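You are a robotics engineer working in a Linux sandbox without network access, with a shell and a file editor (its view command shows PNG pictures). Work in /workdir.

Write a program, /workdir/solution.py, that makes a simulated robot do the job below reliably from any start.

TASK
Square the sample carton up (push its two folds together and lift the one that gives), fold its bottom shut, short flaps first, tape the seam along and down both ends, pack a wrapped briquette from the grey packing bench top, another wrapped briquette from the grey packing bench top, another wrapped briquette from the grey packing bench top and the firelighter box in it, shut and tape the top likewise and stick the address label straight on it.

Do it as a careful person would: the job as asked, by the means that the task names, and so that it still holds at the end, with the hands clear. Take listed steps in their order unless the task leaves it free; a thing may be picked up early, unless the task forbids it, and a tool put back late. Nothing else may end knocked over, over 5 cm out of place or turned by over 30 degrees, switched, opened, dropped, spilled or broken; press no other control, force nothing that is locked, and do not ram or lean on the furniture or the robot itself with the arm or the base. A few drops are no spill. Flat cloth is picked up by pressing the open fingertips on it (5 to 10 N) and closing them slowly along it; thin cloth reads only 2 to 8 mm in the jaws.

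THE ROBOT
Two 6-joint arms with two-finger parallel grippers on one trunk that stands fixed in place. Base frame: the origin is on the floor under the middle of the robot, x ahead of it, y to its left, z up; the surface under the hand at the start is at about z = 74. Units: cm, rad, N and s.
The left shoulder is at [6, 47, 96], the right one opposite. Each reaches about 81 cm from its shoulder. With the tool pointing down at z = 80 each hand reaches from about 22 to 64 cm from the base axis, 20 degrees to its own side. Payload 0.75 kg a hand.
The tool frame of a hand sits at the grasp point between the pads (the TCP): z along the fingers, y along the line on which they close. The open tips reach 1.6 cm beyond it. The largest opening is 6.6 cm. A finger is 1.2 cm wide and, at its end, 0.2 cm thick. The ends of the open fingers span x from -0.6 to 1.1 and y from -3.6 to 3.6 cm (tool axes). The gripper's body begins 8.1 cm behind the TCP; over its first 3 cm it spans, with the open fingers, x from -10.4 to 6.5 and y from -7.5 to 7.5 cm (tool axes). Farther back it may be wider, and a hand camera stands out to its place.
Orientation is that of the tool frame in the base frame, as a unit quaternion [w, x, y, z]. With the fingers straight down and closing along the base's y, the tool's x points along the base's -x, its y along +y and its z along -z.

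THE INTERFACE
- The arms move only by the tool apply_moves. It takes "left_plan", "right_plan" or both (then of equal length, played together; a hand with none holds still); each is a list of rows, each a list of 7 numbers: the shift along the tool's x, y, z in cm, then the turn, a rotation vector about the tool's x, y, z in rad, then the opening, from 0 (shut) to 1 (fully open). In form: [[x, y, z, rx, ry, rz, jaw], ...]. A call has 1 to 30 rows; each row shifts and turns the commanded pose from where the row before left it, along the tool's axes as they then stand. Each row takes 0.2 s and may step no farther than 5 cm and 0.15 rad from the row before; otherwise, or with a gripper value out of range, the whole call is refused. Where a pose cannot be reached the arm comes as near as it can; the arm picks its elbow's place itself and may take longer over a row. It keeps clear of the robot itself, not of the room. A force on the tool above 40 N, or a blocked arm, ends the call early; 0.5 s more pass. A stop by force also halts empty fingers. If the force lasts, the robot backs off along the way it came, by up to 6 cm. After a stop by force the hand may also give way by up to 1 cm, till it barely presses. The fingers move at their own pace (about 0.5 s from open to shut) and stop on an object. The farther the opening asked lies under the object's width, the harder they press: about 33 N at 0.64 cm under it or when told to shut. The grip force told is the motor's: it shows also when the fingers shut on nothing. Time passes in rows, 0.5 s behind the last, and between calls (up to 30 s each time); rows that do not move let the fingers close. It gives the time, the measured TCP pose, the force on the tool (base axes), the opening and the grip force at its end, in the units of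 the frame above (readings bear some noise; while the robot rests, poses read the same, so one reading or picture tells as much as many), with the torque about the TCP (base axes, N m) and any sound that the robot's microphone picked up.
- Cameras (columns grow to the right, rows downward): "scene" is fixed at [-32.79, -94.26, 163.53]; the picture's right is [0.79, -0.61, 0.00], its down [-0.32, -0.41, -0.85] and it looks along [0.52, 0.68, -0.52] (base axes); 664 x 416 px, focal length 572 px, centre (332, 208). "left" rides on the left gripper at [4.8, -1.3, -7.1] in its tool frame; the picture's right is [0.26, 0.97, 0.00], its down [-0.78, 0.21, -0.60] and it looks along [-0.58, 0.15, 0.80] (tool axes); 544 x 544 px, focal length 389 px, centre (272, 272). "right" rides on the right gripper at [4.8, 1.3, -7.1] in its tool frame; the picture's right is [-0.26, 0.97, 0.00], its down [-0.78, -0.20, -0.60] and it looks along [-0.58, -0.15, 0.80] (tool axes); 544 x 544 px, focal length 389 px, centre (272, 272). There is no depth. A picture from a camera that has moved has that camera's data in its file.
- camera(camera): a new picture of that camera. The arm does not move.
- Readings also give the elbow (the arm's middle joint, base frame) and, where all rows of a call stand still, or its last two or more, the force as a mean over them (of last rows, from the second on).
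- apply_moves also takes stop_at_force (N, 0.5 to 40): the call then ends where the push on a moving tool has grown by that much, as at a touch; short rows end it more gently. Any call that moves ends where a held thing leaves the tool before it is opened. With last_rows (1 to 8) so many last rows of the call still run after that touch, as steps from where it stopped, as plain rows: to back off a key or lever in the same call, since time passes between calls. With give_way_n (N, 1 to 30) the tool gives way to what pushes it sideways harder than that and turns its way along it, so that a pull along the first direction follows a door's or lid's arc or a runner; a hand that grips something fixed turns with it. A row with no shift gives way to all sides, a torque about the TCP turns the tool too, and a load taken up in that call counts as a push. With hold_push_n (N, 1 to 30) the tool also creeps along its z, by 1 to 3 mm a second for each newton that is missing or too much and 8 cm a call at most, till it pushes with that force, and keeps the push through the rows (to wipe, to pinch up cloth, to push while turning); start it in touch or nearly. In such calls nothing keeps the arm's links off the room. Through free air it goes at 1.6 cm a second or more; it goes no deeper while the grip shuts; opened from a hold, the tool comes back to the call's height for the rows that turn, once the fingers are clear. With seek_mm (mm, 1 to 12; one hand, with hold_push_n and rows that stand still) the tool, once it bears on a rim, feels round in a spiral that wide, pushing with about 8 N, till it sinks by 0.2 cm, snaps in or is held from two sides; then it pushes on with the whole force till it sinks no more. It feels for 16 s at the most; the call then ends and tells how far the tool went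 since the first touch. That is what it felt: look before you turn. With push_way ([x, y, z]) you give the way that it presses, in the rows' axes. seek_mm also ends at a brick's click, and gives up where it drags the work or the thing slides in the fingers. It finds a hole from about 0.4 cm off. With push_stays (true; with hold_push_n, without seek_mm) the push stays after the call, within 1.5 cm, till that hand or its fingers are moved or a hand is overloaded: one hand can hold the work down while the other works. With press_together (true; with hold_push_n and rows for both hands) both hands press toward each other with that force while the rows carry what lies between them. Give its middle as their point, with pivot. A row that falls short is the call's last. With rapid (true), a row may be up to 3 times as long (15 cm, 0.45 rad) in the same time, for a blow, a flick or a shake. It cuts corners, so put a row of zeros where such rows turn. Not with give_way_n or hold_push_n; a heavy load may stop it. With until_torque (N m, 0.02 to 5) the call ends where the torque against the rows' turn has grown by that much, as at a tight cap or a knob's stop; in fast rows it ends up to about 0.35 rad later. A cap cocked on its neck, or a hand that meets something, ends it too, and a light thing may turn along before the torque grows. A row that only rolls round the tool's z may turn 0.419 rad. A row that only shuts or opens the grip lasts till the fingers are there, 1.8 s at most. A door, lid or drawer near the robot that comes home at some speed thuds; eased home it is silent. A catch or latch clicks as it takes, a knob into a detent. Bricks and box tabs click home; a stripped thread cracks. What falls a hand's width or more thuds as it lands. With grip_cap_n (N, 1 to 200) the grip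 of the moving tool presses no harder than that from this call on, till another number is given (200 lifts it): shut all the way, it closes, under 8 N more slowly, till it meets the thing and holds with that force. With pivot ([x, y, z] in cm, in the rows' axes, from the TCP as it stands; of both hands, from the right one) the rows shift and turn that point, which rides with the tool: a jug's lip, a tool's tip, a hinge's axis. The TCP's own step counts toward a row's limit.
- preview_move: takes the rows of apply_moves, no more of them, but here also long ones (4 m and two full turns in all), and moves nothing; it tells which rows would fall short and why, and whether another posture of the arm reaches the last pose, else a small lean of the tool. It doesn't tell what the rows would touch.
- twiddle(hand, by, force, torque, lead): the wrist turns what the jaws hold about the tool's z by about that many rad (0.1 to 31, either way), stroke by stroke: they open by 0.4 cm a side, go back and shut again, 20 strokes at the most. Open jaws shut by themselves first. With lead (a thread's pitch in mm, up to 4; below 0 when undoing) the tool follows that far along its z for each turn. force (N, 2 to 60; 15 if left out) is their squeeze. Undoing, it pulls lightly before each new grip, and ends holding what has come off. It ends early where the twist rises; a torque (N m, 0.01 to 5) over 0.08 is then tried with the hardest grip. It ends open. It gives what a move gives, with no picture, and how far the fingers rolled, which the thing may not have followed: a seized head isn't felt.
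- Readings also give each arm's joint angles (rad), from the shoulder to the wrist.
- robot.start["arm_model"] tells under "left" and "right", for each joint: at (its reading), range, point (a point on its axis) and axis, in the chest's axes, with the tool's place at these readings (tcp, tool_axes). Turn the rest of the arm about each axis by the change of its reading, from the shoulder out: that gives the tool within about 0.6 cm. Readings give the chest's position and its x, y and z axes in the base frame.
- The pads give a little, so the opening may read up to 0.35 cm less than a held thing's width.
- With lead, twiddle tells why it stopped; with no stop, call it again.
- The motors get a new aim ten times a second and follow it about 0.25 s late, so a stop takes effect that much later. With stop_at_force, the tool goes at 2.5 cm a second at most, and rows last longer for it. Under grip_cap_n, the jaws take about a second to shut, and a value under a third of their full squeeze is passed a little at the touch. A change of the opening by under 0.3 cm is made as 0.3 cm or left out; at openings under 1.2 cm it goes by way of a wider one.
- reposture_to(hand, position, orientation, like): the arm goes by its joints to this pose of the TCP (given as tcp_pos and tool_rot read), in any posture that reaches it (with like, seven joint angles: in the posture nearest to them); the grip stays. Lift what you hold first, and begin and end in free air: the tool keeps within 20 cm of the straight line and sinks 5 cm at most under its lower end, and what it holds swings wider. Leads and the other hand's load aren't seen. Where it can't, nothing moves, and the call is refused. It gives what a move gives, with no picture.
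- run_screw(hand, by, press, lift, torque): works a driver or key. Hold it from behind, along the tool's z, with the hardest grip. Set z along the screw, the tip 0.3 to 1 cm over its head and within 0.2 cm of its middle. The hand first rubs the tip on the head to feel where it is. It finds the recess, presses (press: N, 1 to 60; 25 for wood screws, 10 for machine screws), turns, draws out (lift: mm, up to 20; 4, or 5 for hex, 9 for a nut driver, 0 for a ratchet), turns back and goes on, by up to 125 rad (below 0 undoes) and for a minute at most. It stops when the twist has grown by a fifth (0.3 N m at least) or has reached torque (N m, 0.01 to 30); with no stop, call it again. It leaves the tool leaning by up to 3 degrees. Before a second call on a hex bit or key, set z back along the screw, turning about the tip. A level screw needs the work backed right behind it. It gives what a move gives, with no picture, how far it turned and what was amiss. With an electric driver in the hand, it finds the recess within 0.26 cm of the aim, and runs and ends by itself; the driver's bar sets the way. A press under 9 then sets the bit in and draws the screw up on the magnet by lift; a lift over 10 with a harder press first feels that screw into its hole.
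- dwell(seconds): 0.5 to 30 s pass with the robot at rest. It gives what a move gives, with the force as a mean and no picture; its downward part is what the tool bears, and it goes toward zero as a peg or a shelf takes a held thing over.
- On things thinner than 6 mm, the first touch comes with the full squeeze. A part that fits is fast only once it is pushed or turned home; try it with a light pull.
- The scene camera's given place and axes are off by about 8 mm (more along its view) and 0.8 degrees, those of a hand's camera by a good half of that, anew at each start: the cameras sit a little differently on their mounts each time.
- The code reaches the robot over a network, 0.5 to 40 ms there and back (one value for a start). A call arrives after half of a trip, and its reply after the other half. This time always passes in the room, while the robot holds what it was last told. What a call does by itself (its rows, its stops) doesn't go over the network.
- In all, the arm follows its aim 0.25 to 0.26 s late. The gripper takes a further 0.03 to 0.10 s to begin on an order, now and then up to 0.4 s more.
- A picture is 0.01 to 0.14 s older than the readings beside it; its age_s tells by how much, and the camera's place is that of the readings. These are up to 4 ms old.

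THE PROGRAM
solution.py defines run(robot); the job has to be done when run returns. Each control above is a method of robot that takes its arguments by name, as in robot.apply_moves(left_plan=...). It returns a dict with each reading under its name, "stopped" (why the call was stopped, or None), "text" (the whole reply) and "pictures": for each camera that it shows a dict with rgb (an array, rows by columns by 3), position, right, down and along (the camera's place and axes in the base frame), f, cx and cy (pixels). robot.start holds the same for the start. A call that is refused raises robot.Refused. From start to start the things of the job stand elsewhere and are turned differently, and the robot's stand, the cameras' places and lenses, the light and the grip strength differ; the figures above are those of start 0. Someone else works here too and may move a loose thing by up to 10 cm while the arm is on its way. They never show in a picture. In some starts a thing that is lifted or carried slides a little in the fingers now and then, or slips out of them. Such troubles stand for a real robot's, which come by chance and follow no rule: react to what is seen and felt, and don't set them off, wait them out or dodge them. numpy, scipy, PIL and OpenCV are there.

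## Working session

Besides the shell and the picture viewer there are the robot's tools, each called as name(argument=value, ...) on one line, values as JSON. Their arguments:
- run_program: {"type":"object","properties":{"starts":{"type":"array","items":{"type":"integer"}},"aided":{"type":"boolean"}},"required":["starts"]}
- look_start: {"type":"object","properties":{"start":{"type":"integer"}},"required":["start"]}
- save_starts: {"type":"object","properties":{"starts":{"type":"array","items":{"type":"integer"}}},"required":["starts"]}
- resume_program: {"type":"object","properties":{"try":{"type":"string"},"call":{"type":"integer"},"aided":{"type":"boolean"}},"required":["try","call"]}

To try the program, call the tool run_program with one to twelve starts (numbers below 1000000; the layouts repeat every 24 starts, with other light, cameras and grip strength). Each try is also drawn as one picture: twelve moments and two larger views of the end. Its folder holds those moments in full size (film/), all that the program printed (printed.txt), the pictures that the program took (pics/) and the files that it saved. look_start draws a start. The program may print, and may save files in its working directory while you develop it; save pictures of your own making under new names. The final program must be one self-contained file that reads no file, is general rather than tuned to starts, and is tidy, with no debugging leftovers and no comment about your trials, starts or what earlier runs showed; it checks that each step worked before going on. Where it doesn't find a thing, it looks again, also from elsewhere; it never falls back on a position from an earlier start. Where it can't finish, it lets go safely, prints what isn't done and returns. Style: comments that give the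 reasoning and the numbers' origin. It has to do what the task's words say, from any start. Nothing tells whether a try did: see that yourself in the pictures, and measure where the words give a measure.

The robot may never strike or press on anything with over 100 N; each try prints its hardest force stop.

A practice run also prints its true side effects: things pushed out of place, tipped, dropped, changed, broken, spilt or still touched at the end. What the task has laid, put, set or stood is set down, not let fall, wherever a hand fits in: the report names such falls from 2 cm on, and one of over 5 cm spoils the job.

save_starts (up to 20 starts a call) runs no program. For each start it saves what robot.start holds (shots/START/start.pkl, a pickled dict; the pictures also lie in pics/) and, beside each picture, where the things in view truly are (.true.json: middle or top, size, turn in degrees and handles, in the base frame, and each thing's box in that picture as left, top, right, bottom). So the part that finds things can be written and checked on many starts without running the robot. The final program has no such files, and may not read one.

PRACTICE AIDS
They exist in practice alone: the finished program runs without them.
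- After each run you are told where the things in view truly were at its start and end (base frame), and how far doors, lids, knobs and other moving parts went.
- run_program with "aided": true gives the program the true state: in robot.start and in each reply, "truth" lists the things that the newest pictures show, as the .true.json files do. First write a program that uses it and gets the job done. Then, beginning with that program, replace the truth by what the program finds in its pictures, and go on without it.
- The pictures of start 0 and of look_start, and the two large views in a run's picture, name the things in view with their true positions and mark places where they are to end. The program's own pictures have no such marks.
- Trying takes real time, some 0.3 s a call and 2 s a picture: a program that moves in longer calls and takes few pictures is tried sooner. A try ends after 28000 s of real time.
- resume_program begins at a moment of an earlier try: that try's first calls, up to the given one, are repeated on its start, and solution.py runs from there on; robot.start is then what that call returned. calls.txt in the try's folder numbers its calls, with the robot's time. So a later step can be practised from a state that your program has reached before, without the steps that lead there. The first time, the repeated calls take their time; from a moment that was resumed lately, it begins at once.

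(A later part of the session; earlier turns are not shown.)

View /workdir/tmp/a.png

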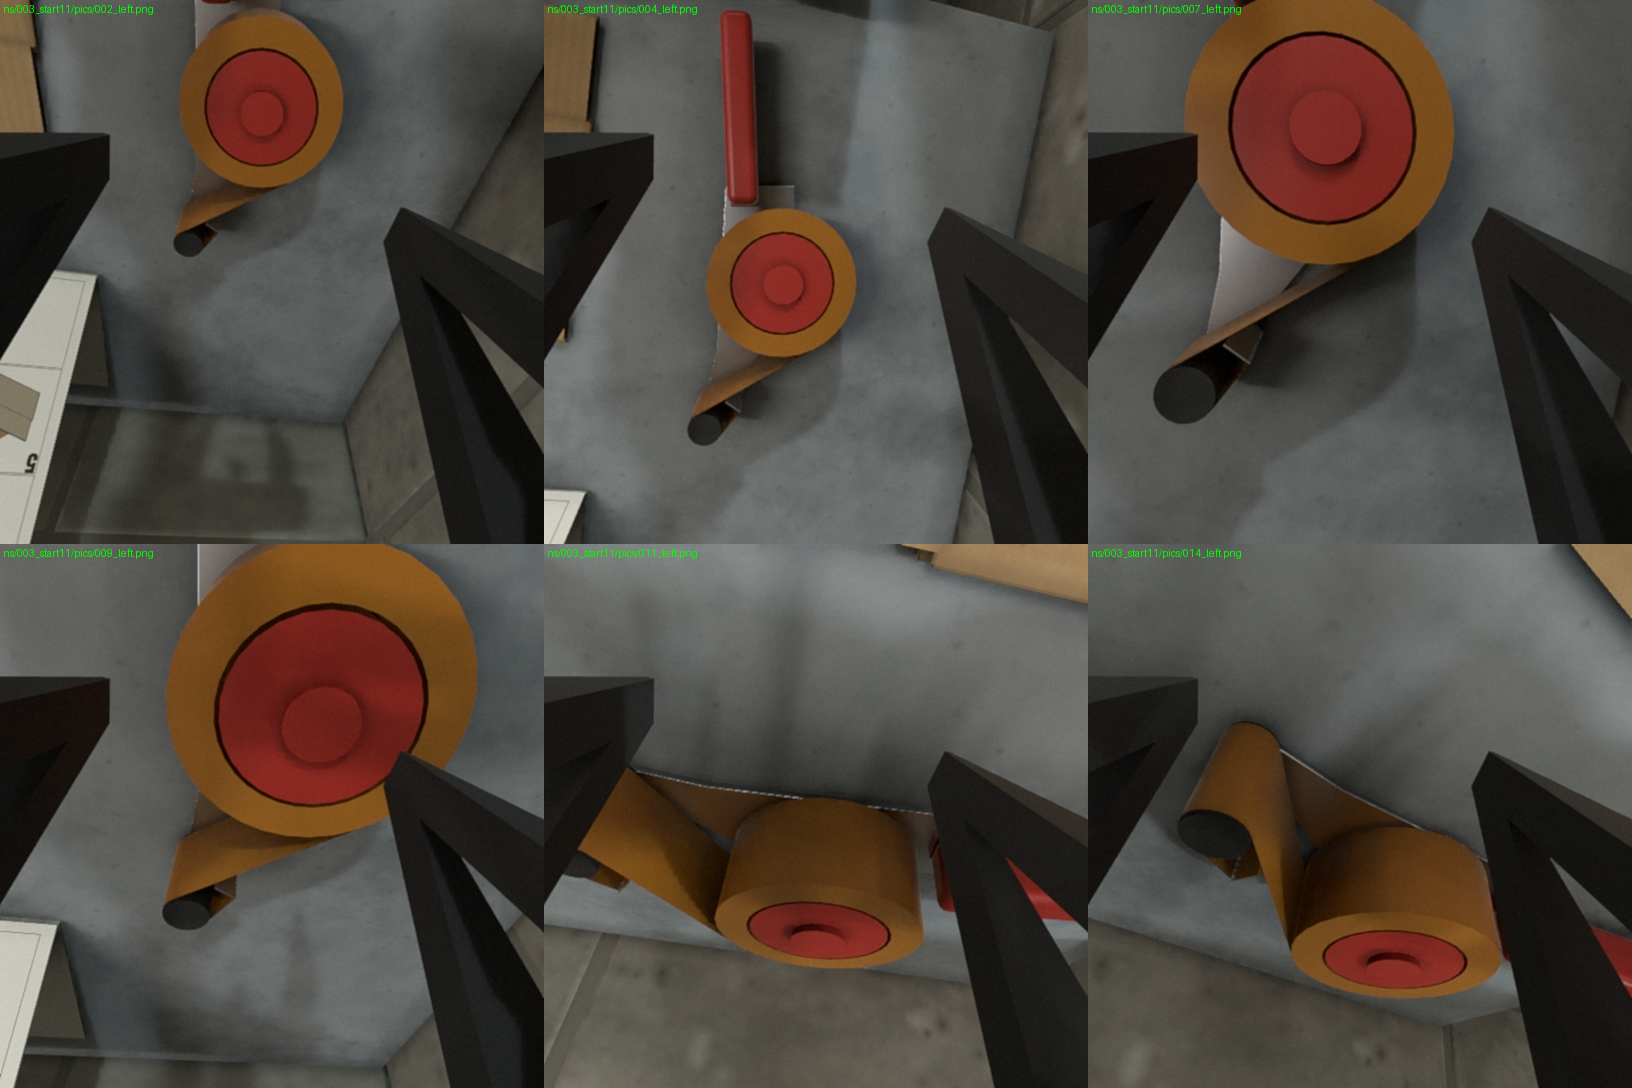

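View /workdir/tmp/b.png

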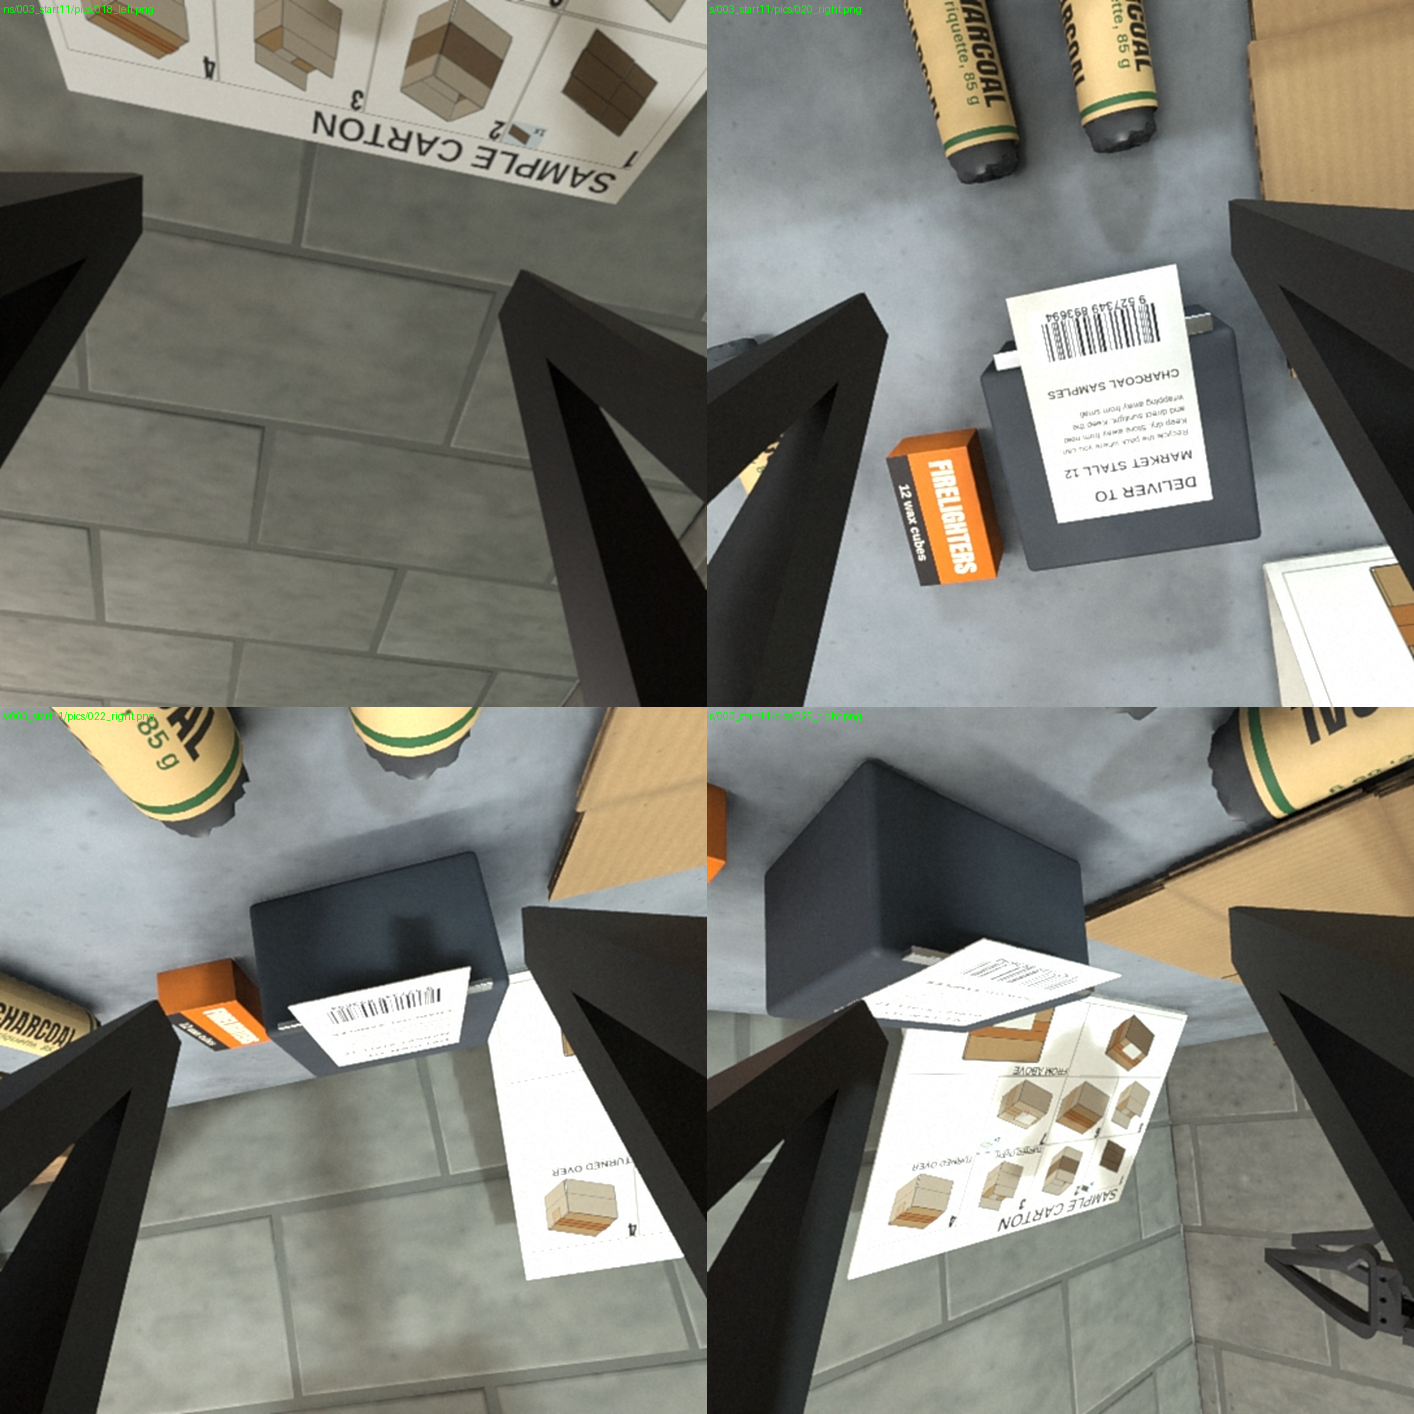

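View /workdir/runs/003_start11/film.png

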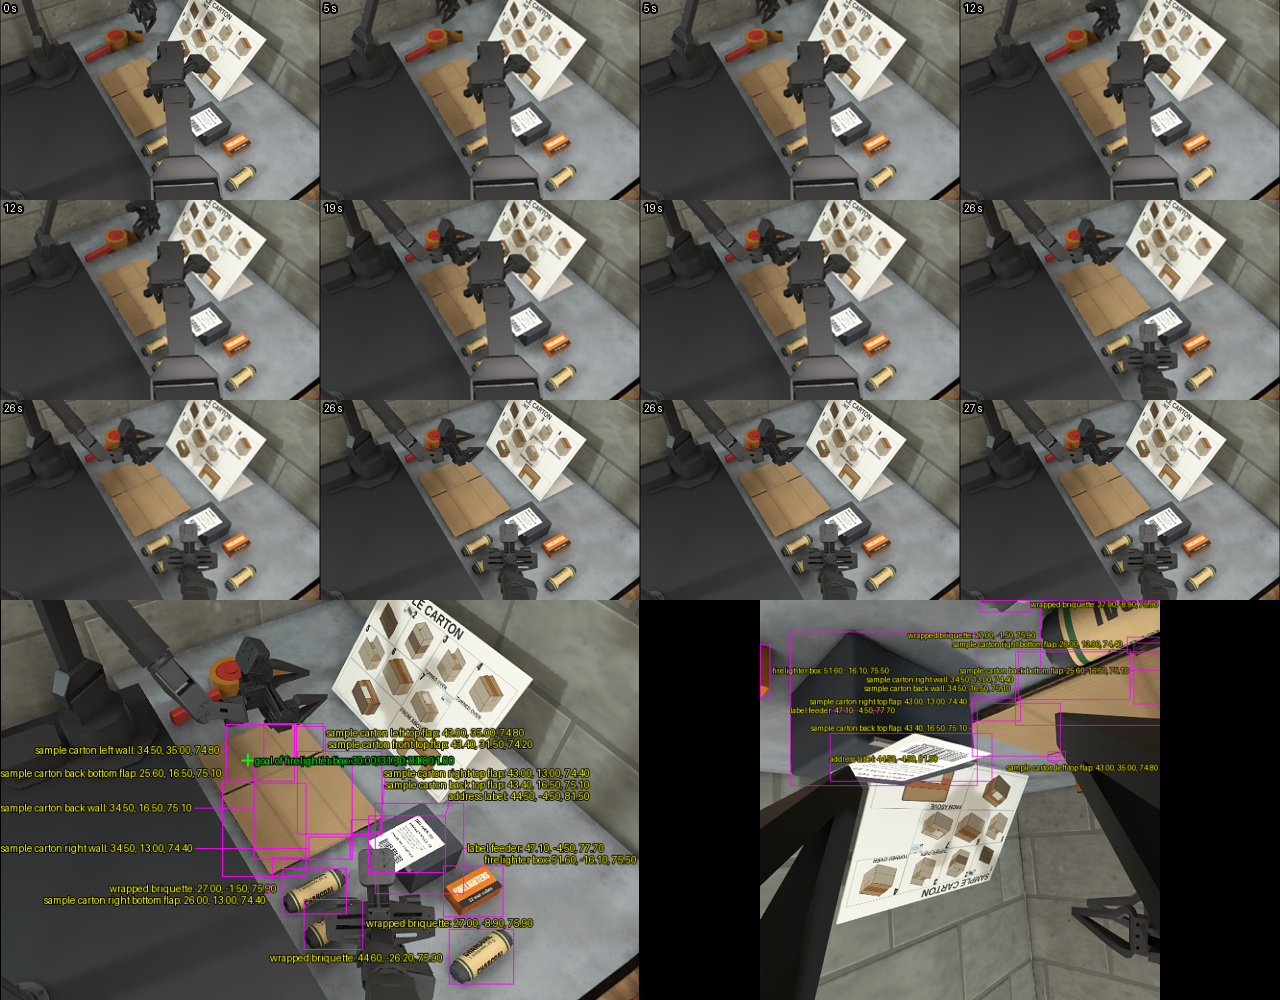

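```bash
cd /workdir; mkdir -p src exp; cat > src/lib0.py <<'E'
import numpy as np, cv2, pickle, time
from scipy.spatial.transform import Rotation as Rot
from scipy.optimize import least_squares
np.set_printoptions(precision=2,suppress=True,linewidth=170)
A=lambda *a: np.array(a,float)
X,Y,Z=np.eye(3)
rad=np.radians;deg=np.degrees
HANDS=('left','right')
def unit(v):
    v=np.asarray(v,float);return v/np.linalg.norm(v)
def qR(q): return Rot.from_quat([q[1],q[2],q[3],q[0]]).as_matrix()
def rot(v): return Rot.from_rotvec(v).as_matrix()
def rvec(R): return Rot.from_matrix(R).as_rotvec()
def frame(z,y=None,x=None):
    z=unit(z)
    if y is None: y=np.cross(z,x)
    y=np.array(y,float);y=unit(y-z*(y@z))
    return np.column_stack([np.cross(y,z),y,z])
SH={'left':A(6,47,96),'right':A(6,-47,96)}
SG={'left':-1.,'right':1.}
UP,FO,HA,EO=30.585,30.0,19.97,0.1959
LO=A(-3.054,-1.815,0.035,-3.054,-1.832,-3.054);HI=A(3.054,1.2217,3.106,3.054,2.199,3.054)
def chain(h,q):
    s=SG[h];R1=rot(Z*s*q[0]);y=R1[:,1]
    e=SH[h]+R1@A(np.sin(q[1]+EO),0,np.cos(q[1]+EO))*UP
    R3=R1@rot(Y*(q[1]+q[2]-np.pi/2));w=e+R3[:,0]*FO
    R4=R3@rot(X*s*q[3]);R6=R4@rot(Y*q[4])@rot(X*s*q[5])
    R=np.column_stack([-R6[:,2],R6[:,1],R6[:,0]])
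    return w+HA*R[:,2],R,np.array([SH[h],SH[h],e,w,w,w]),np.array([s*Z,y,y,s*R3[:,0],R4[:,1],s*R[:,2]])
def fk(h,q): return chain(h,q)[:2]
def jac(h,q):
    p,R,P,Ax=chain(h,q);return np.vstack([np.cross(Ax,p-P).T,Ax.T])
def iks(h,p,R):
    s=SG[h];w=p-HA*R[:,2]-SH[h];d=np.linalg.norm(w)
    if d>UP+FO-0.02: return []
    yaw=np.arctan2(w[1],w[0]);a=np.arctan2(np.hypot(w[0],w[1]),w[2])
    b=np.arccos((UP*UP+d*d-FO*FO)/(2*UP*d));c=np.arccos((FO*FO+d*d-UP*UP)/(2*FO*d))
    q2=a-b-EO;q3=a+c-q2
    M=(rot(Z*yaw)@rot(Y*(q2+q3-np.pi/2))).T@np.column_stack([R[:,2],R[:,1],-R[:,0]])
    out=[]
    for k in(1,-1):
        out.append(A(s*yaw,q2,q3,s*np.arctan2(k*M[1,0],-k*M[2,0]),k*np.arccos(np.clip(M[0,0],-1,1)),s*np.arctan2(k*M[0,1],k*M[0,2])))
    return out
def ik(h,p,R,near=None):
    S=[q for q in iks(h,np.asarray(p,float),R) if np.all(q>LO) and np.all(q<HI)]
    if not S: return None
    return S[0] if near is None else min(S,key=lambda q:np.abs(q-near).sum())
class Bot:
    def __init__(s,robot,state=None):
        s.robot=robot;s.r=robot.start;s.log=[];s.pics=[];s.n=0;s.states={}
        if 'left_tcp_pos' not in s.r: s.r=robot.dwell(seconds=0.5);s.n+=1
        s.cmd={h:s.pose(h) for h in HANDS};s.jaw={h:1. for h in HANDS};s.mem={}
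        if state: s.cmd,s.jaw,s.mem=state
    def pose(s,h): return np.array(s.r[h+'_tcp_pos']),qR(s.r[h+'_tool_rot'])
    def q(s,h): return np.delete(np.array(s.r[h+'_joint angles']),2)
    def force(s,h): return np.array(s.r.get(h+'_mean force',s.r[h+'_ft_force']))
    def gap(s,h): return s.r[h+'_finger_gap']
    def mark(s):
        s.n+=1;s.states[s.n]=pickle.loads(pickle.dumps((s.cmd,s.jaw,s.mem)))
    def save(s):
        pickle.dump(dict(log=s.log,pics=s.pics,states=s.states),open('log.pkl','wb'))
    def play(s,paths,quiet=False,**kw):
        n=max(len(v) for v in paths.values())
        for i in range(0,n,30):
            plans={}
            for h,v in paths.items():
                v=v+[v[-1]]*(n-len(v));p,R=s.cmd[h];rows=[]
                for p1,R1,j in v[i:i+30]:
                    rows.append([float(a) for a in(*(R.T@(p1-p)),*rvec(R.T@R1),j)]);p,R=p1,R1
                plans[h+'_plan']=rows;s.cmd[h]=(p,R);s.jaw[h]=j
            s.r=s.robot.apply_moves(**plans,**kw)
            s.log.append((dict(s.cmd),{k:v for k,v in s.r.items() if k not in('pictures','truth')},kw))
            extra={k:v for k,v in s.r.items() if not k.startswith(('left_','right_','chest','t','pictures','stopped')) and 'allow' not in k}
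            if not quiet or s.r['stopped'] or extra:
              for h in paths:
                p,R=s.pose(h)
                print(f'#{s.n+1} {h[0]} cmd',s.cmd[h][0],'d',p-s.cmd[h][0],'r%.1f'%deg(np.linalg.norm(rvec(R.T@s.cmd[h][1]))),'F',s.force(h).round(1),'gap',s.gap(h),s.r['stopped'] or '',extra or '')
            if s.r['stopped']:
                for h in paths: s.cmd[h]=s.pose(h)
            s.mark()
            if s.r['stopped']: return False
        return True
    def go(s,step=3.,turn=.12,wait=0,quiet=False,**kw):
        W={h:kw.pop(h) for h in HANDS if h in kw};paths={h:[] for h in W}
        W={h:(w if isinstance(w,list) else [w]) for h,w in W.items()}
        cur={h:(*s.cmd[h],s.jaw[h]) for h in W}
        for k in range(max(len(w) for w in W.values())):
            tg={};n=1
            for h,w in W.items():
                t=tuple(w[min(k,len(w)-1)])+(None,)*3;t=[c if a is None else a for a,c in zip(t,cur[h])];t[0]=np.array(t[0],float);tg[h]=t
                n=max(n,int(np.ceil(max(np.linalg.norm(t[0]-cur[h][0])/step,np.linalg.norm(rvec(cur[h][1].T@t[1]))/turn)-1e-9)))
            for h in W:
                p,R,_=cur[h];v=rvec(R.T@tg[h][1])
                paths[h]+=[(p+(tg[h][0]-p)*i/n,R@rot(v*i/n),tg[h][2]) for i in range(1,n+1)]
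            cur=tg
        for h in W:
            paths[h]+=[paths[h][-1]]*wait
            q=s.q(h)
            for i,(p,R,j) in enumerate(paths[h]):
                q1=ik(h,p,R,q)
                if q1 is None or np.abs(q1-q).max()>1.2: print('!! IK',h,i,p,q,q1);break
                q=q1
        return s.play(paths,quiet,**kw)
    def repost(s,h,p,R,like=None):
        x,y,z,w=Rot.from_matrix(R).as_quat();kw={}
        if like is not None: kw['like']=[float(a) for a in np.insert(like,2,0)]
        s.r=s.robot.reposture_to(hand=h,position=[float(a) for a in p],orientation=[w,x,y,z],**kw);s.cmd[h]=(np.array(p,float),R);s.mark()
        print(f'#{s.n} repost',h,s.pose(h)[0],s.q(h))
    def look(s,c):
        r=s.robot.camera(camera=c);pic=r['pictures'][c];s.mark()
        s.truth={}
        for t in r.get('truth',[]): s.truth.setdefault(t['name'].replace('sample carton ',''),t)
        pic['cam']=c;pic['n']=s.n;pic['truth']=r.get('truth');pic['read']={k:v for k,v in s.r.items() if k not in('pictures','truth','text')}
        s.pics.append(pic);return pic
    def angles(s):
        print('   #%d'%s.n,{''.join(w[0] for w in k.split()):t['now'] for k,t in s.truth.items() if 'now' in t},[(t.get('centre',t.get('top')),t.get('yaw'),t.get('tilt')) for k,t in s.truth.items() if k in('sample carton','inside','red tape gun')])
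STATE=None
def run(robot):
    b=Bot(robot,STATE)
    try: main(b)
    finally: b.save()
E
cat > build.py <<'E'
import sys,pickle,glob
# build.py exp/x.py [run call]
files=[a for a in sys.argv[1:] if a.endswith('.py')];rest=[a for a in sys.argv[1:] if not a.endswith('.py')]
t=open('src/lib0.py').read()+'\n'+'\n'.join(open(f).read() for f in files)
if rest:
    d=glob.glob(f'runs/{int(rest[0]):03d}_*')[0]
    st=pickle.load(open(d+'/log.pkl','rb'))['states'][int(rest[1])]
    t+=f'\nSTATE=pickle.loads({pickle.dumps(st)!r})\n'
open('solution.py','w').write(t)
E
cat > exp/cal.py <<'E'
CAMP={'left':A(4.8,-1.3,-7.1),'right':A(4.8,1.3,-7.1)}
CAMA={'left':unit([-.58,.15,.8]),'right':unit([-.58,-.15,.8])}
def main(b):
    T={t['name']:t for t in b.robot.start['truth']}
    t=T['sample carton inside'];a=rad(t['yaw']);ex=A(np.cos(a),np.sin(a),0);ey=np.cross(Z,ex)
    c=A(*t['top'][:2],75)+4.5*ey+7.5*ex;print(c)
    rng=np.random.default_rng(1)
    D=frame(-Z,Y)
    b.go(left=([30,47,105],D),right=([30,-40,105],D));b.look('scene')
    for h in HANDS:
        n=0
        while n<(22 if h=='left' else 14):
            q=rng.uniform([-.3,-.7,.8,-1.4,0.2,-2.5],[1.5,.9,2.4,1.4,2.1,2.5])
            p,R=fk(h,q)
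            if p[2]<97 or p[2]>125 or p[0]>50 or p[0]<20 or p[1]>55: continue
            v=c-(p+R@CAMP[h])
            if unit(v)@(R@unit(CAMA[h]+A(.1,0,.1)))<np.cos(.17) or v[2]>-0.55*np.linalg.norm(v): continue
            q0=ik(h,*b.cmd[h],b.q(h));m=int(np.abs(q-q0).max()/.06)+1
            W=[fk(h,q0+(q-q0)*i/m) for i in range(1,m+1)]
            if min(w[0][2] for w in W)<95 or max(w[0][0] for w in W)>54 or max(w[0][1] for w in W)>58 or min(w[0][0] for w in W)<18: continue
            b.go(**{h:W},step=4,turn=.14,wait=1,quiet=True);b.look(h);n+=1
        q=ik(h,A(30,47*-SG[h],105),D);q0=ik(h,*b.cmd[h],b.q(h));m=int(np.abs(q-q0).max()/.06)+1
        b.go(**{h:[fk(h,q0+(q-q0)*i/m) for i in range(1,m+1)]},step=4,turn=.14)
E
python3 build.py exp/cal.py; python3 - <<'E'
exec(open('/workdir/src/lib0.py').read())
d=pickle.load(open('/workdir/shots/3/start.pkl','rb'))
for h in HANDS:
    m=d['arm_model'][h];q=np.delete(m['at'],2);p,R=fk(h,q);print(p,m['tcp'],R.T-np.array(m['tool_axes']),ik(h,p,R)-q)
print(fk('left',A(0.955, 0.11,  2.349, -2.011, 1.119, 2.524)),qR([0.672, 0.0, 0.74, 0.003]))
print(fk('right',A(0.922, 0.171, 2.363, -3.042, 0.209, 2.946)),qR([0.368, -0.444, 0.802, 0.151]))
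E
```

```text
[ 31.82  15.31 102.78] [31.83, 15.31, 6.78] [[-0.  0.  0.]
 [ 0.  0.  0.]
 [-0.  0.  0.]] [ 0. -0. -0.  0.  0. -0.]
[ 33.78  -9.94 100.69] [33.79, -9.95, 4.68] [[ 0. -0.  0.]
 [-0.  0.  0.]
 [-0.  0.  0.]] [ 0.  0. -0. -0.  0.  0.]
(array([42.13, 24.08, 99.95]), array([[-0.1 , -0.  ,  1.  ],
       [ 0.01,  1.  ,  0.  ],
       [-1.  ,  0.01, -0.1 ]])) [[-0.1 -0.   1. ]
 [ 0.   1.   0. ]
 [-1.   0.  -0.1]]
(array([ 32.09, -13.28,  86.23]), array([[-0.33, -0.82,  0.46],
       [-0.6 ,  0.56,  0.57],
       [-0.72, -0.09, -0.69]])) [[-0.33 -0.82  0.46]
 [-0.6   0.56  0.57]
 [-0.73 -0.08 -0.68]]
```

run_program(starts=[10,18,13], aided=true)

```text
start 10: the program ran to its end; ended at 293 s after 98 calls; force stops 0; side effects: none; picture: runs/004_start10/film.png
truly, at the start (base frame, cm): wrapped briquette middle [27.0, -18.9, 75.9], turned 2.0 degrees; sample carton inside top [30.0, 21.5, 81.8], turned -90.0 degrees; wrapped briquette middle [36.7, -29.3, 75.9], turned 75.0 degrees; wrapped briquette middle [27.0, -11.5, 75.9], turned 0.0 degrees; firelighter box middle [49.4, -29.5, 75.5], turned -29.0 degrees; address label middle [44.5, -14.5, 81.5], turned -90.0 degrees; label feeder middle [47.1, -14.5, 77.7], turned -90.0 degrees; sample carton back wall middle [34.5, 6.5, 75.1], turned to 178.0 degrees (shut 90.0, open 0.0); sample carton back bottom flap middle [25.6, 6.5, 75.1], turned to 0.0 degrees (shut 90.0, open 0.0); sample carton right wall middle [34.5, 3.0, 74.4], turned to 2.0 degrees (shut 90.0, open 0.0); sample carton back top flap middle [43.4, 6.5, 75.1], turned to 0.0 degrees (shut 90.0, open 0.0); sample carton left wall middle [34.5, 25.0, 74.8], turned to 2.0 degrees (shut 90.0, open 0.0); sample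 carton front bottom flap middle [25.6, 21.5, 74.2], turned to 0.0 degrees (shut 90.0, open 0.0); sample carton right top flap middle [43.0, 3.0, 74.4], turned to -0.0 degrees (shut 90.0, open 0.0); sample carton left bottom flap middle [26.0, 25.0, 74.8], turned to 0.0 degrees (shut 90.0, open 0.0); sample carton front top flap middle [43.4, 21.5, 74.2], turned to 0.0 degrees (shut 90.0, open 0.0)
truly, at the end (base frame, cm): wrapped briquette middle [27.0, -18.9, 75.9], turned 2.0 degrees; sample carton inside top [30.0, 21.5, 81.8], turned -90.0 degrees; wrapped briquette middle [36.7, -29.3, 75.9], turned 75.0 degrees; wrapped briquette middle [27.0, -11.5, 75.9], turned 0.0 degrees; firelighter box middle [49.4, -29.5, 75.5], turned -29.0 degrees; address label middle [44.5, -14.5, 81.5], turned -90.0 degrees; red tape gun middle [35.9, 46.9, 76.9], turned 10.0 degrees; grate middle [39.0, -58.2, 74.8], turned 0.0 degrees; narrow clay tile middle [51.9, -60.5, 79.0], turned -90.0 degrees; sample carton left bottom flap middle [26.0, 25.0, 74.8], turned to 0.0 degrees (shut 90.0, open 0.0); sample carton left wall middle [34.5, 25.0, 74.8], turned to 2.0 degrees (shut 90.0, open 0.0); narrow clay tile middle [55.3, -60.5, 79.0], turned -90.0 degrees; sample carton left top flap middle [43.0, 25.0, 74.8], turned to 0.0 degrees (shut 90.0, open 0.0); sample carton front bottom flap middle [25.6, 21.5, 74.2], turned to 0.0 degrees (shut 90.0, open 0.0); ash pan middle [39.7, -73.0, 75.8], turned -90.0 degrees; wide clay tile middle [58.7, -60.5, 79.0], turned -90.0 degrees
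truly, parts that move: sample carton back wall turns from 90 (shut) to 0 (open) degrees: 178 at the start, 178 to 178 on the way, 178 at the end; sample carton back bottom flap turns from 90 (shut) to 0 (open) degrees: 0 at the start, 0 to 0 on the way, 0 at the end; sample carton right wall turns from 90 (shut) to 0 (open) degrees: 2 at the start, 2 to 2 on the way, 2 at the end; sample carton back top flap turns from 90 (shut) to 0 (open) degrees: 0 at the start, 0 to 0 on the way, 0 at the end; sample carton left wall turns from 90 (shut) to 0 (open) degrees: 2 at the start, 2 to 2 on the way, 2 at the end; sample carton front bottom flap turns from 90 (shut) to 0 (open) degrees: 0 at the start, 0 to 0 on the way, 0 at the end; sample carton right top flap turns from 90 (shut) to 0 (open) degrees: -0 at the start, -0 to -0 on the way, -0 at the end; sample carton left bottom flap turns from 90 (shut) to 0 (open) degrees: 0 at the start, 0 to 0 on the way, 0 at the end
[34.5 14.  75. ]
#1 l cmd [ 30.  47. 105.] d [ 0.22 -0.02 -0.11] r0.5 F [3.7 0.6 1.4] gap 6.6  
#1 r cmd [ 30. -40. 105.] d [0.12 0.16 0.05] r0.4 F [3.4 1.4 1.2] gap 6.6  
#61 l cmd [ 31.9   44.78 106.03] d [ 0.11 -0.   -0.19] r1.1 F [ 3.2 -0.3  1.9] gap 6.6  
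#62 l cmd [ 30.  47. 105.] d [ 0.14  0.01 -0.22] r1.1 F [ 2.8 -1.4  1.2] gap 6.6  
#98 r cmd [ 30. -47. 105.] d [ 0.14 -0.01 -0.11] r1.1 F [3.  0.2 1. ] gap 6.6

start 18: the program ran to its end; ended at 291 s after 98 calls; force stops 0; side effects: none; picture: runs/004_start18/film.png
truly, at the start (base frame, cm): wrapped briquette middle [27.0, -18.9, 75.9], turned 2.0 degrees; sample carton inside top [30.0, 21.5, 81.8], turned -90.0 degrees; wrapped briquette middle [27.0, -26.3, 75.9], turned 4.0 degrees; wrapped briquette middle [27.0, -11.5, 75.9], turned 0.0 degrees; firelighter box middle [46.0, -27.4, 75.5], turned 174.0 degrees; address label middle [44.5, -14.5, 81.5], turned -90.0 degrees; sample carton left wall middle [34.5, 25.0, 74.8], turned to 2.0 degrees (shut 90.0, open 0.0); sample carton left top flap middle [43.0, 25.0, 74.8], turned to 0.0 degrees (shut 90.0, open 0.0); sample carton front top flap middle [43.4, 21.5, 74.2], turned to 0.0 degrees (shut 90.0, open 0.0); sample carton back wall middle [34.5, 6.5, 75.1], turned to 178.0 degrees (shut 90.0, open 0.0); sample carton back top flap middle [43.4, 6.5, 75.1], turned to 0.0 degrees (shut 90.0, open 0.0); sample carton left bottom flap middle [26.0, 25.0, 74.8], turned to 0.0 degrees (shut 90.0, open 0.0); sample carton front bottom flap middle [25.6, 21.5, 74.2], turned to 0.0 degrees (shut 90.0, open 0.0); sample carton right wall middle [34.5, 3.0, 74.4], turned to 2.0 degrees (shut 90.0, open 0.0); sample carton back bottom flap middle [25.6, 6.5, 75.1], turned to 0.0 degrees (shut 90.0, open 0.0); label feeder middle [47.1, -14.5, 77.7], turned -90.0 degrees
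truly, at the end (base frame, cm): sample carton middle [34.5, 21.5, 74.2], turned -90.0 degrees; wrapped briquette middle [27.0, -18.9, 75.9], turned 2.0 degrees; sample carton inside top [30.0, 21.5, 81.8], turned -90.0 degrees; wrapped briquette middle [27.0, -26.3, 75.9], turned 4.0 degrees; wrapped briquette middle [27.0, -11.5, 75.9], turned 0.0 degrees; firelighter box middle [46.0, -27.4, 75.5], turned 174.0 degrees; address label middle [44.5, -14.5, 81.5], turned -90.0 degrees; red tape gun middle [35.9, 46.9, 76.9], turned 10.0 degrees; grate middle [39.0, -58.2, 74.8], turned 0.0 degrees; narrow clay tile middle [51.9, -60.5, 79.0], turned -90.0 degrees; sample carton left bottom flap middle [26.0, 25.0, 74.8], turned to 0.0 degrees (shut 90.0, open 0.0); sample carton left wall middle [34.5, 25.0, 74.8], turned to 2.0 degrees (shut 90.0, open 0.0); narrow clay tile middle [55.3, -60.5, 79.0], turned -90.0 degrees; sample carton left top flap middle [43.0, 25.0, 74.8], turned to 0.0 degrees (shut 90.0, open 0.0); sample carton front bottom flap middle [25.6, 21.5, 74.2], turned to 0.0 degrees (shut 90.0, open 0.0); wide clay tile middle [58.7, -60.5, 79.0], turned -90.0 degrees
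truly, parts that move: sample carton left wall turns from 90 (shut) to 0 (open) degrees: 2 at the start, 2 to 2 on the way, 2 at the end; sample carton left top flap turns from 90 (shut) to 0 (open) degrees: 0 at the start, 0 to 0 on the way, 0 at the end; sample carton front top flap turns from 90 (shut) to 0 (open) degrees: 0 at the start, 0 to 0 on the way, 0 at the end; sample carton back wall turns from 90 (shut) to 0 (open) degrees: 178 at the start, 178 to 178 on the way, 178 at the end; sample carton back top flap turns from 90 (shut) to 0 (open) degrees: 0 at the start, 0 to 0 on the way, 0 at the end; sample carton left bottom flap turns from 90 (shut) to 0 (open) degrees: 0 at the start, 0 to 0 on the way, 0 at the end; sample carton front bottom flap turns from 90 (shut) to 0 (open) degrees: 0 at the start, 0 to 0 on the way, 0 at the end; sample carton right wall turns from 90 (shut) to 0 (open) degrees: 2 at the start, 2 to 2 on the way, 2 at the end
[34.5 14.  75. ]
#1 l cmd [ 30.  47. 105.] d [ 0.08 -0.08 -0.05] r0.5 F [3.5 0.6 1.6] gap 6.6  
#1 r cmd [ 30. -40. 105.] d [ 0.18  0.02 -0.05] r0.5 F [3.  0.7 1.2] gap 6.6  
#61 l cmd [ 31.9   44.78 106.03] d [ 0.14  0.1  -0.14] r0.9 F [ 3.  -0.3  1.5] gap 6.6  
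#62 l cmd [ 30.  47. 105.] d [ 0.16 -0.04 -0.13] r0.7 F [ 3.3 -0.8  1.1] gap 6.6  
#98 r cmd [ 30. -47. 105.] d [ 0.19  0.04 -0.29] r1.3 F [ 4.  -0.2  0.5] gap 6.6

start 13: the program ran to its end; ended at 273 s after 96 calls; force stops 0; side effects: none; picture: runs/004_start13/film.png
truly, at the start (base frame, cm): wrapped briquette middle [27.0, -21.3, 75.9], turned 4.0 degrees; sample carton inside top [30.0, 26.5, 81.8], turned -90.0 degrees; wrapped briquette middle [27.0, -6.5, 75.9], turned 0.0 degrees; wrapped briquette middle [27.0, -13.9, 75.9], turned 2.0 degrees; firelighter box middle [40.5, -23.5, 75.5], turned -35.0 degrees; address label middle [44.5, -9.5, 81.5], turned -90.0 degrees; label feeder middle [47.1, -9.5, 77.7], turned -90.0 degrees; sample carton left wall middle [34.5, 30.0, 74.8], turned to 2.0 degrees (shut 90.0, open 0.0); sample carton back wall middle [34.5, 11.5, 75.1], turned to 178.0 degrees (shut 90.0, open 0.0); sample carton left top flap middle [43.0, 30.0, 74.8], turned to 0.0 degrees (shut 90.0, open 0.0); sample carton front top flap middle [43.4, 26.5, 74.2], turned to 0.0 degrees (shut 90.0, open 0.0); sample carton left bottom flap middle [26.0, 30.0, 74.8], turned to 0.0 degrees (shut 90.0, open 0.0); sample carton front bottom flap middle [25.6, 26.5, 74.2], turned to 0.0 degrees (shut 90.0, open 0.0); sample carton back top flap middle [43.4, 11.5, 75.1], turned to 0.0 degrees (shut 90.0, open 0.0); sample carton back bottom flap middle [25.6, 11.5, 75.1], turned to 0.0 degrees (shut 90.0, open 0.0); sample carton right wall middle [34.5, 8.0, 74.4], turned to 2.0 degrees (shut 90.0, open 0.0)
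truly, at the end (base frame, cm): wrapped briquette middle [27.0, -21.3, 75.9], turned 4.0 degrees; sample carton inside top [30.0, 26.5, 81.8], turned -90.0 degrees; wrapped briquette middle [27.0, -6.5, 75.9], turned 0.0 degrees; wrapped briquette middle [27.0, -13.9, 75.9], turned 2.0 degrees; firelighter box middle [40.5, -23.5, 75.5], turned -35.0 degrees; address label middle [44.5, -9.5, 81.5], turned -90.0 degrees; red tape gun middle [35.9, 51.9, 76.9], turned 10.0 degrees; grate middle [39.0, -53.2, 74.8], turned 0.0 degrees; sample carton left bottom flap middle [26.0, 30.0, 74.8], turned to 0.0 degrees (shut 90.0, open 0.0); sample carton left wall middle [34.5, 30.0, 74.8], turned to 2.0 degrees (shut 90.0, open 0.0); narrow clay tile middle [51.9, -55.5, 79.0], turned -90.0 degrees; sample carton left top flap middle [43.0, 30.0, 74.8], turned to 0.0 degrees (shut 90.0, open 0.0); sample carton front bottom flap middle [25.6, 26.5, 74.2], turned to 0.0 degrees (shut 90.0, open 0.0); narrow clay tile middle [55.3, -55.5, 79.0], turned -90.0 degrees; ash pan middle [39.7, -68.0, 75.8], turned -90.0 degrees; sample carton front top flap middle [43.4, 26.5, 74.2], turned to 0.0 degrees (shut 90.0, open 0.0)
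truly, parts that move: sample carton left wall turns from 90 (shut) to 0 (open) degrees: 2 at the start, 2 to 2 on the way, 2 at the end; sample carton back wall turns from 90 (shut) to 0 (open) degrees: 178 at the start, 178 to 178 on the way, 178 at the end; sample carton left top flap turns from 90 (shut) to 0 (open) degrees: 0 at the start, 0 to 0 on the way, 0 at the end; sample carton front top flap turns from 90 (shut) to 0 (open) degrees: 0 at the start, 0 to 0 on the way, 0 at the end; sample carton left bottom flap turns from 90 (shut) to 0 (open) degrees: 0 at the start, 0 to 0 on the way, 0 at the end; sample carton front bottom flap turns from 90 (shut) to 0 (open) degrees: 0 at the start, 0 to 0 on the way, 0 at the end; sample carton back top flap turns from 90 (shut) to 0 (open) degrees: 0 at the start, 0 to 0 on the way, 0 at the end; sample carton back bottom flap turns from 90 (shut) to 0 (open) degrees: 0 at the start, 0 to 0 on the way, 0 at the end
[34.5 19.  75. ]
#1 l cmd [ 30.  47. 105.] d [ 0.15 -0.18  0.13] r0.6 F [ 2.4 -0.9  0.8] gap 6.59  
#1 r cmd [ 30. -40. 105.] d [ 0.19 -0.02  0.2 ] r0.4 F [3.4 1.4 0.7] gap 6.59  
#57 l cmd [ 30.  47. 105.] d [-0.05 -0.1  -0.02] r0.8 F [-0.1  0.4  1.2] gap 6.59  
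#95 r cmd [ 31.54 -43.87 104.73] d [ 0.34  0.06 -0.06] r1.2 F [ 3.9 -0.1  0.7] gap 6.59  
#96 r cmd [ 30. -47. 105.] d [ 0.21  0.08 -0.03] r1.3 F [ 1.9 -0.2  1.2] gap 6.59
```

```bash
cd /workdir; ls runs/004_start10; cat > dev.py <<'E'
exec(open('/workdir/src/lib0.py').read())
import glob
from PIL import Image
def load(n,st=''): return pickle.load(open(glob.glob(f'/workdir/runs/{n:03d}_*{st}')[0]+'/log.pkl','rb'))
def camRT(p): return np.column_stack([p['right'],p['down'],p['along']]),np.array(p['position'])
def proj(P,R,t,p):
    c=(np.asarray(P,float)-t)@R;return c[...,:2]/c[...,2:]*p['f']+A(p['cx'],p['cy'])-.5
def sheet(ims,cols,out,scale=1,labels=None):
    ims=[cv2.resize(np.ascontiguousarray(i),None,fx=scale,fy=scale,interpolation=cv2.INTER_AREA if scale<1 else cv2.INTER_CUBIC) for i in ims]
    h=max(i.shape[0] for i in ims);w=max(i.shape[1] for i in ims);rows=-(-len(ims)//cols)
    M=np.zeros((h*rows,w*cols,3),np.uint8)
    for k,i in enumerate(ims):
        if i.ndim==2: i=np.dstack([i]*3)
        if labels: cv2.putText(i,str(labels[k]),(3,14),0,.5,(0,255,0),1)
        M[k//cols*h:k//cols*h+i.shape[0],k%cols*w:k%cols*w+i.shape[1]]=i
    Image.fromarray(M).save('/workdir/tmp/'+out)
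E
cat > show.py <<'E'
import sys
from dev import *
# show.py run[:start] cam cols scale [call numbers]
a=sys.argv[1].split(':');L=load(int(a[0]),'start'+a[1] if len(a)>1 else '');cams=sys.argv[2];crop=None;sel=sys.argv[5:]
if sel and sel[0].startswith('c='): crop=list(map(int,sel[0][2:].split(',')));sel=sel[1:]
def ok(n): return not sel or any((int(s.split('-')[0])<=n<=int(s.split('-')[-1])) for s in sel)
P=[p for p in L['pics'] if p['cam'][0] in cams and ok(p['n'])]
sheet([p['rgb'] if not crop else p['rgb'][crop[1]:crop[3],crop[0]:crop[2]] for p in P],int(sys.argv[3]),'a.png',float(sys.argv[4]),['%d%s'%(p['n'],p['cam'][0]) for p in P])
E
python3 - <<'E'
from dev import *
L=load(4,'start10');ims=[]
for p in L['pics'][1:37:3]:
    R,t=camRT(p);im=p['rgb'].copy()
    P=np.array([[22,32.5,75],[47,32.5,75],[47,-4.5,75.2],[22,-4.5,75.2]])
    cv2.polylines(im,[proj(P,R,t,p).astype(np.int32)],True,(0,255,0));ims.append(im)
sheet(ims,4,'a.png',.7)
E
```

```text
calls.txt
film
film.png
log.pkl
pics
printed.txt
solution.py
```

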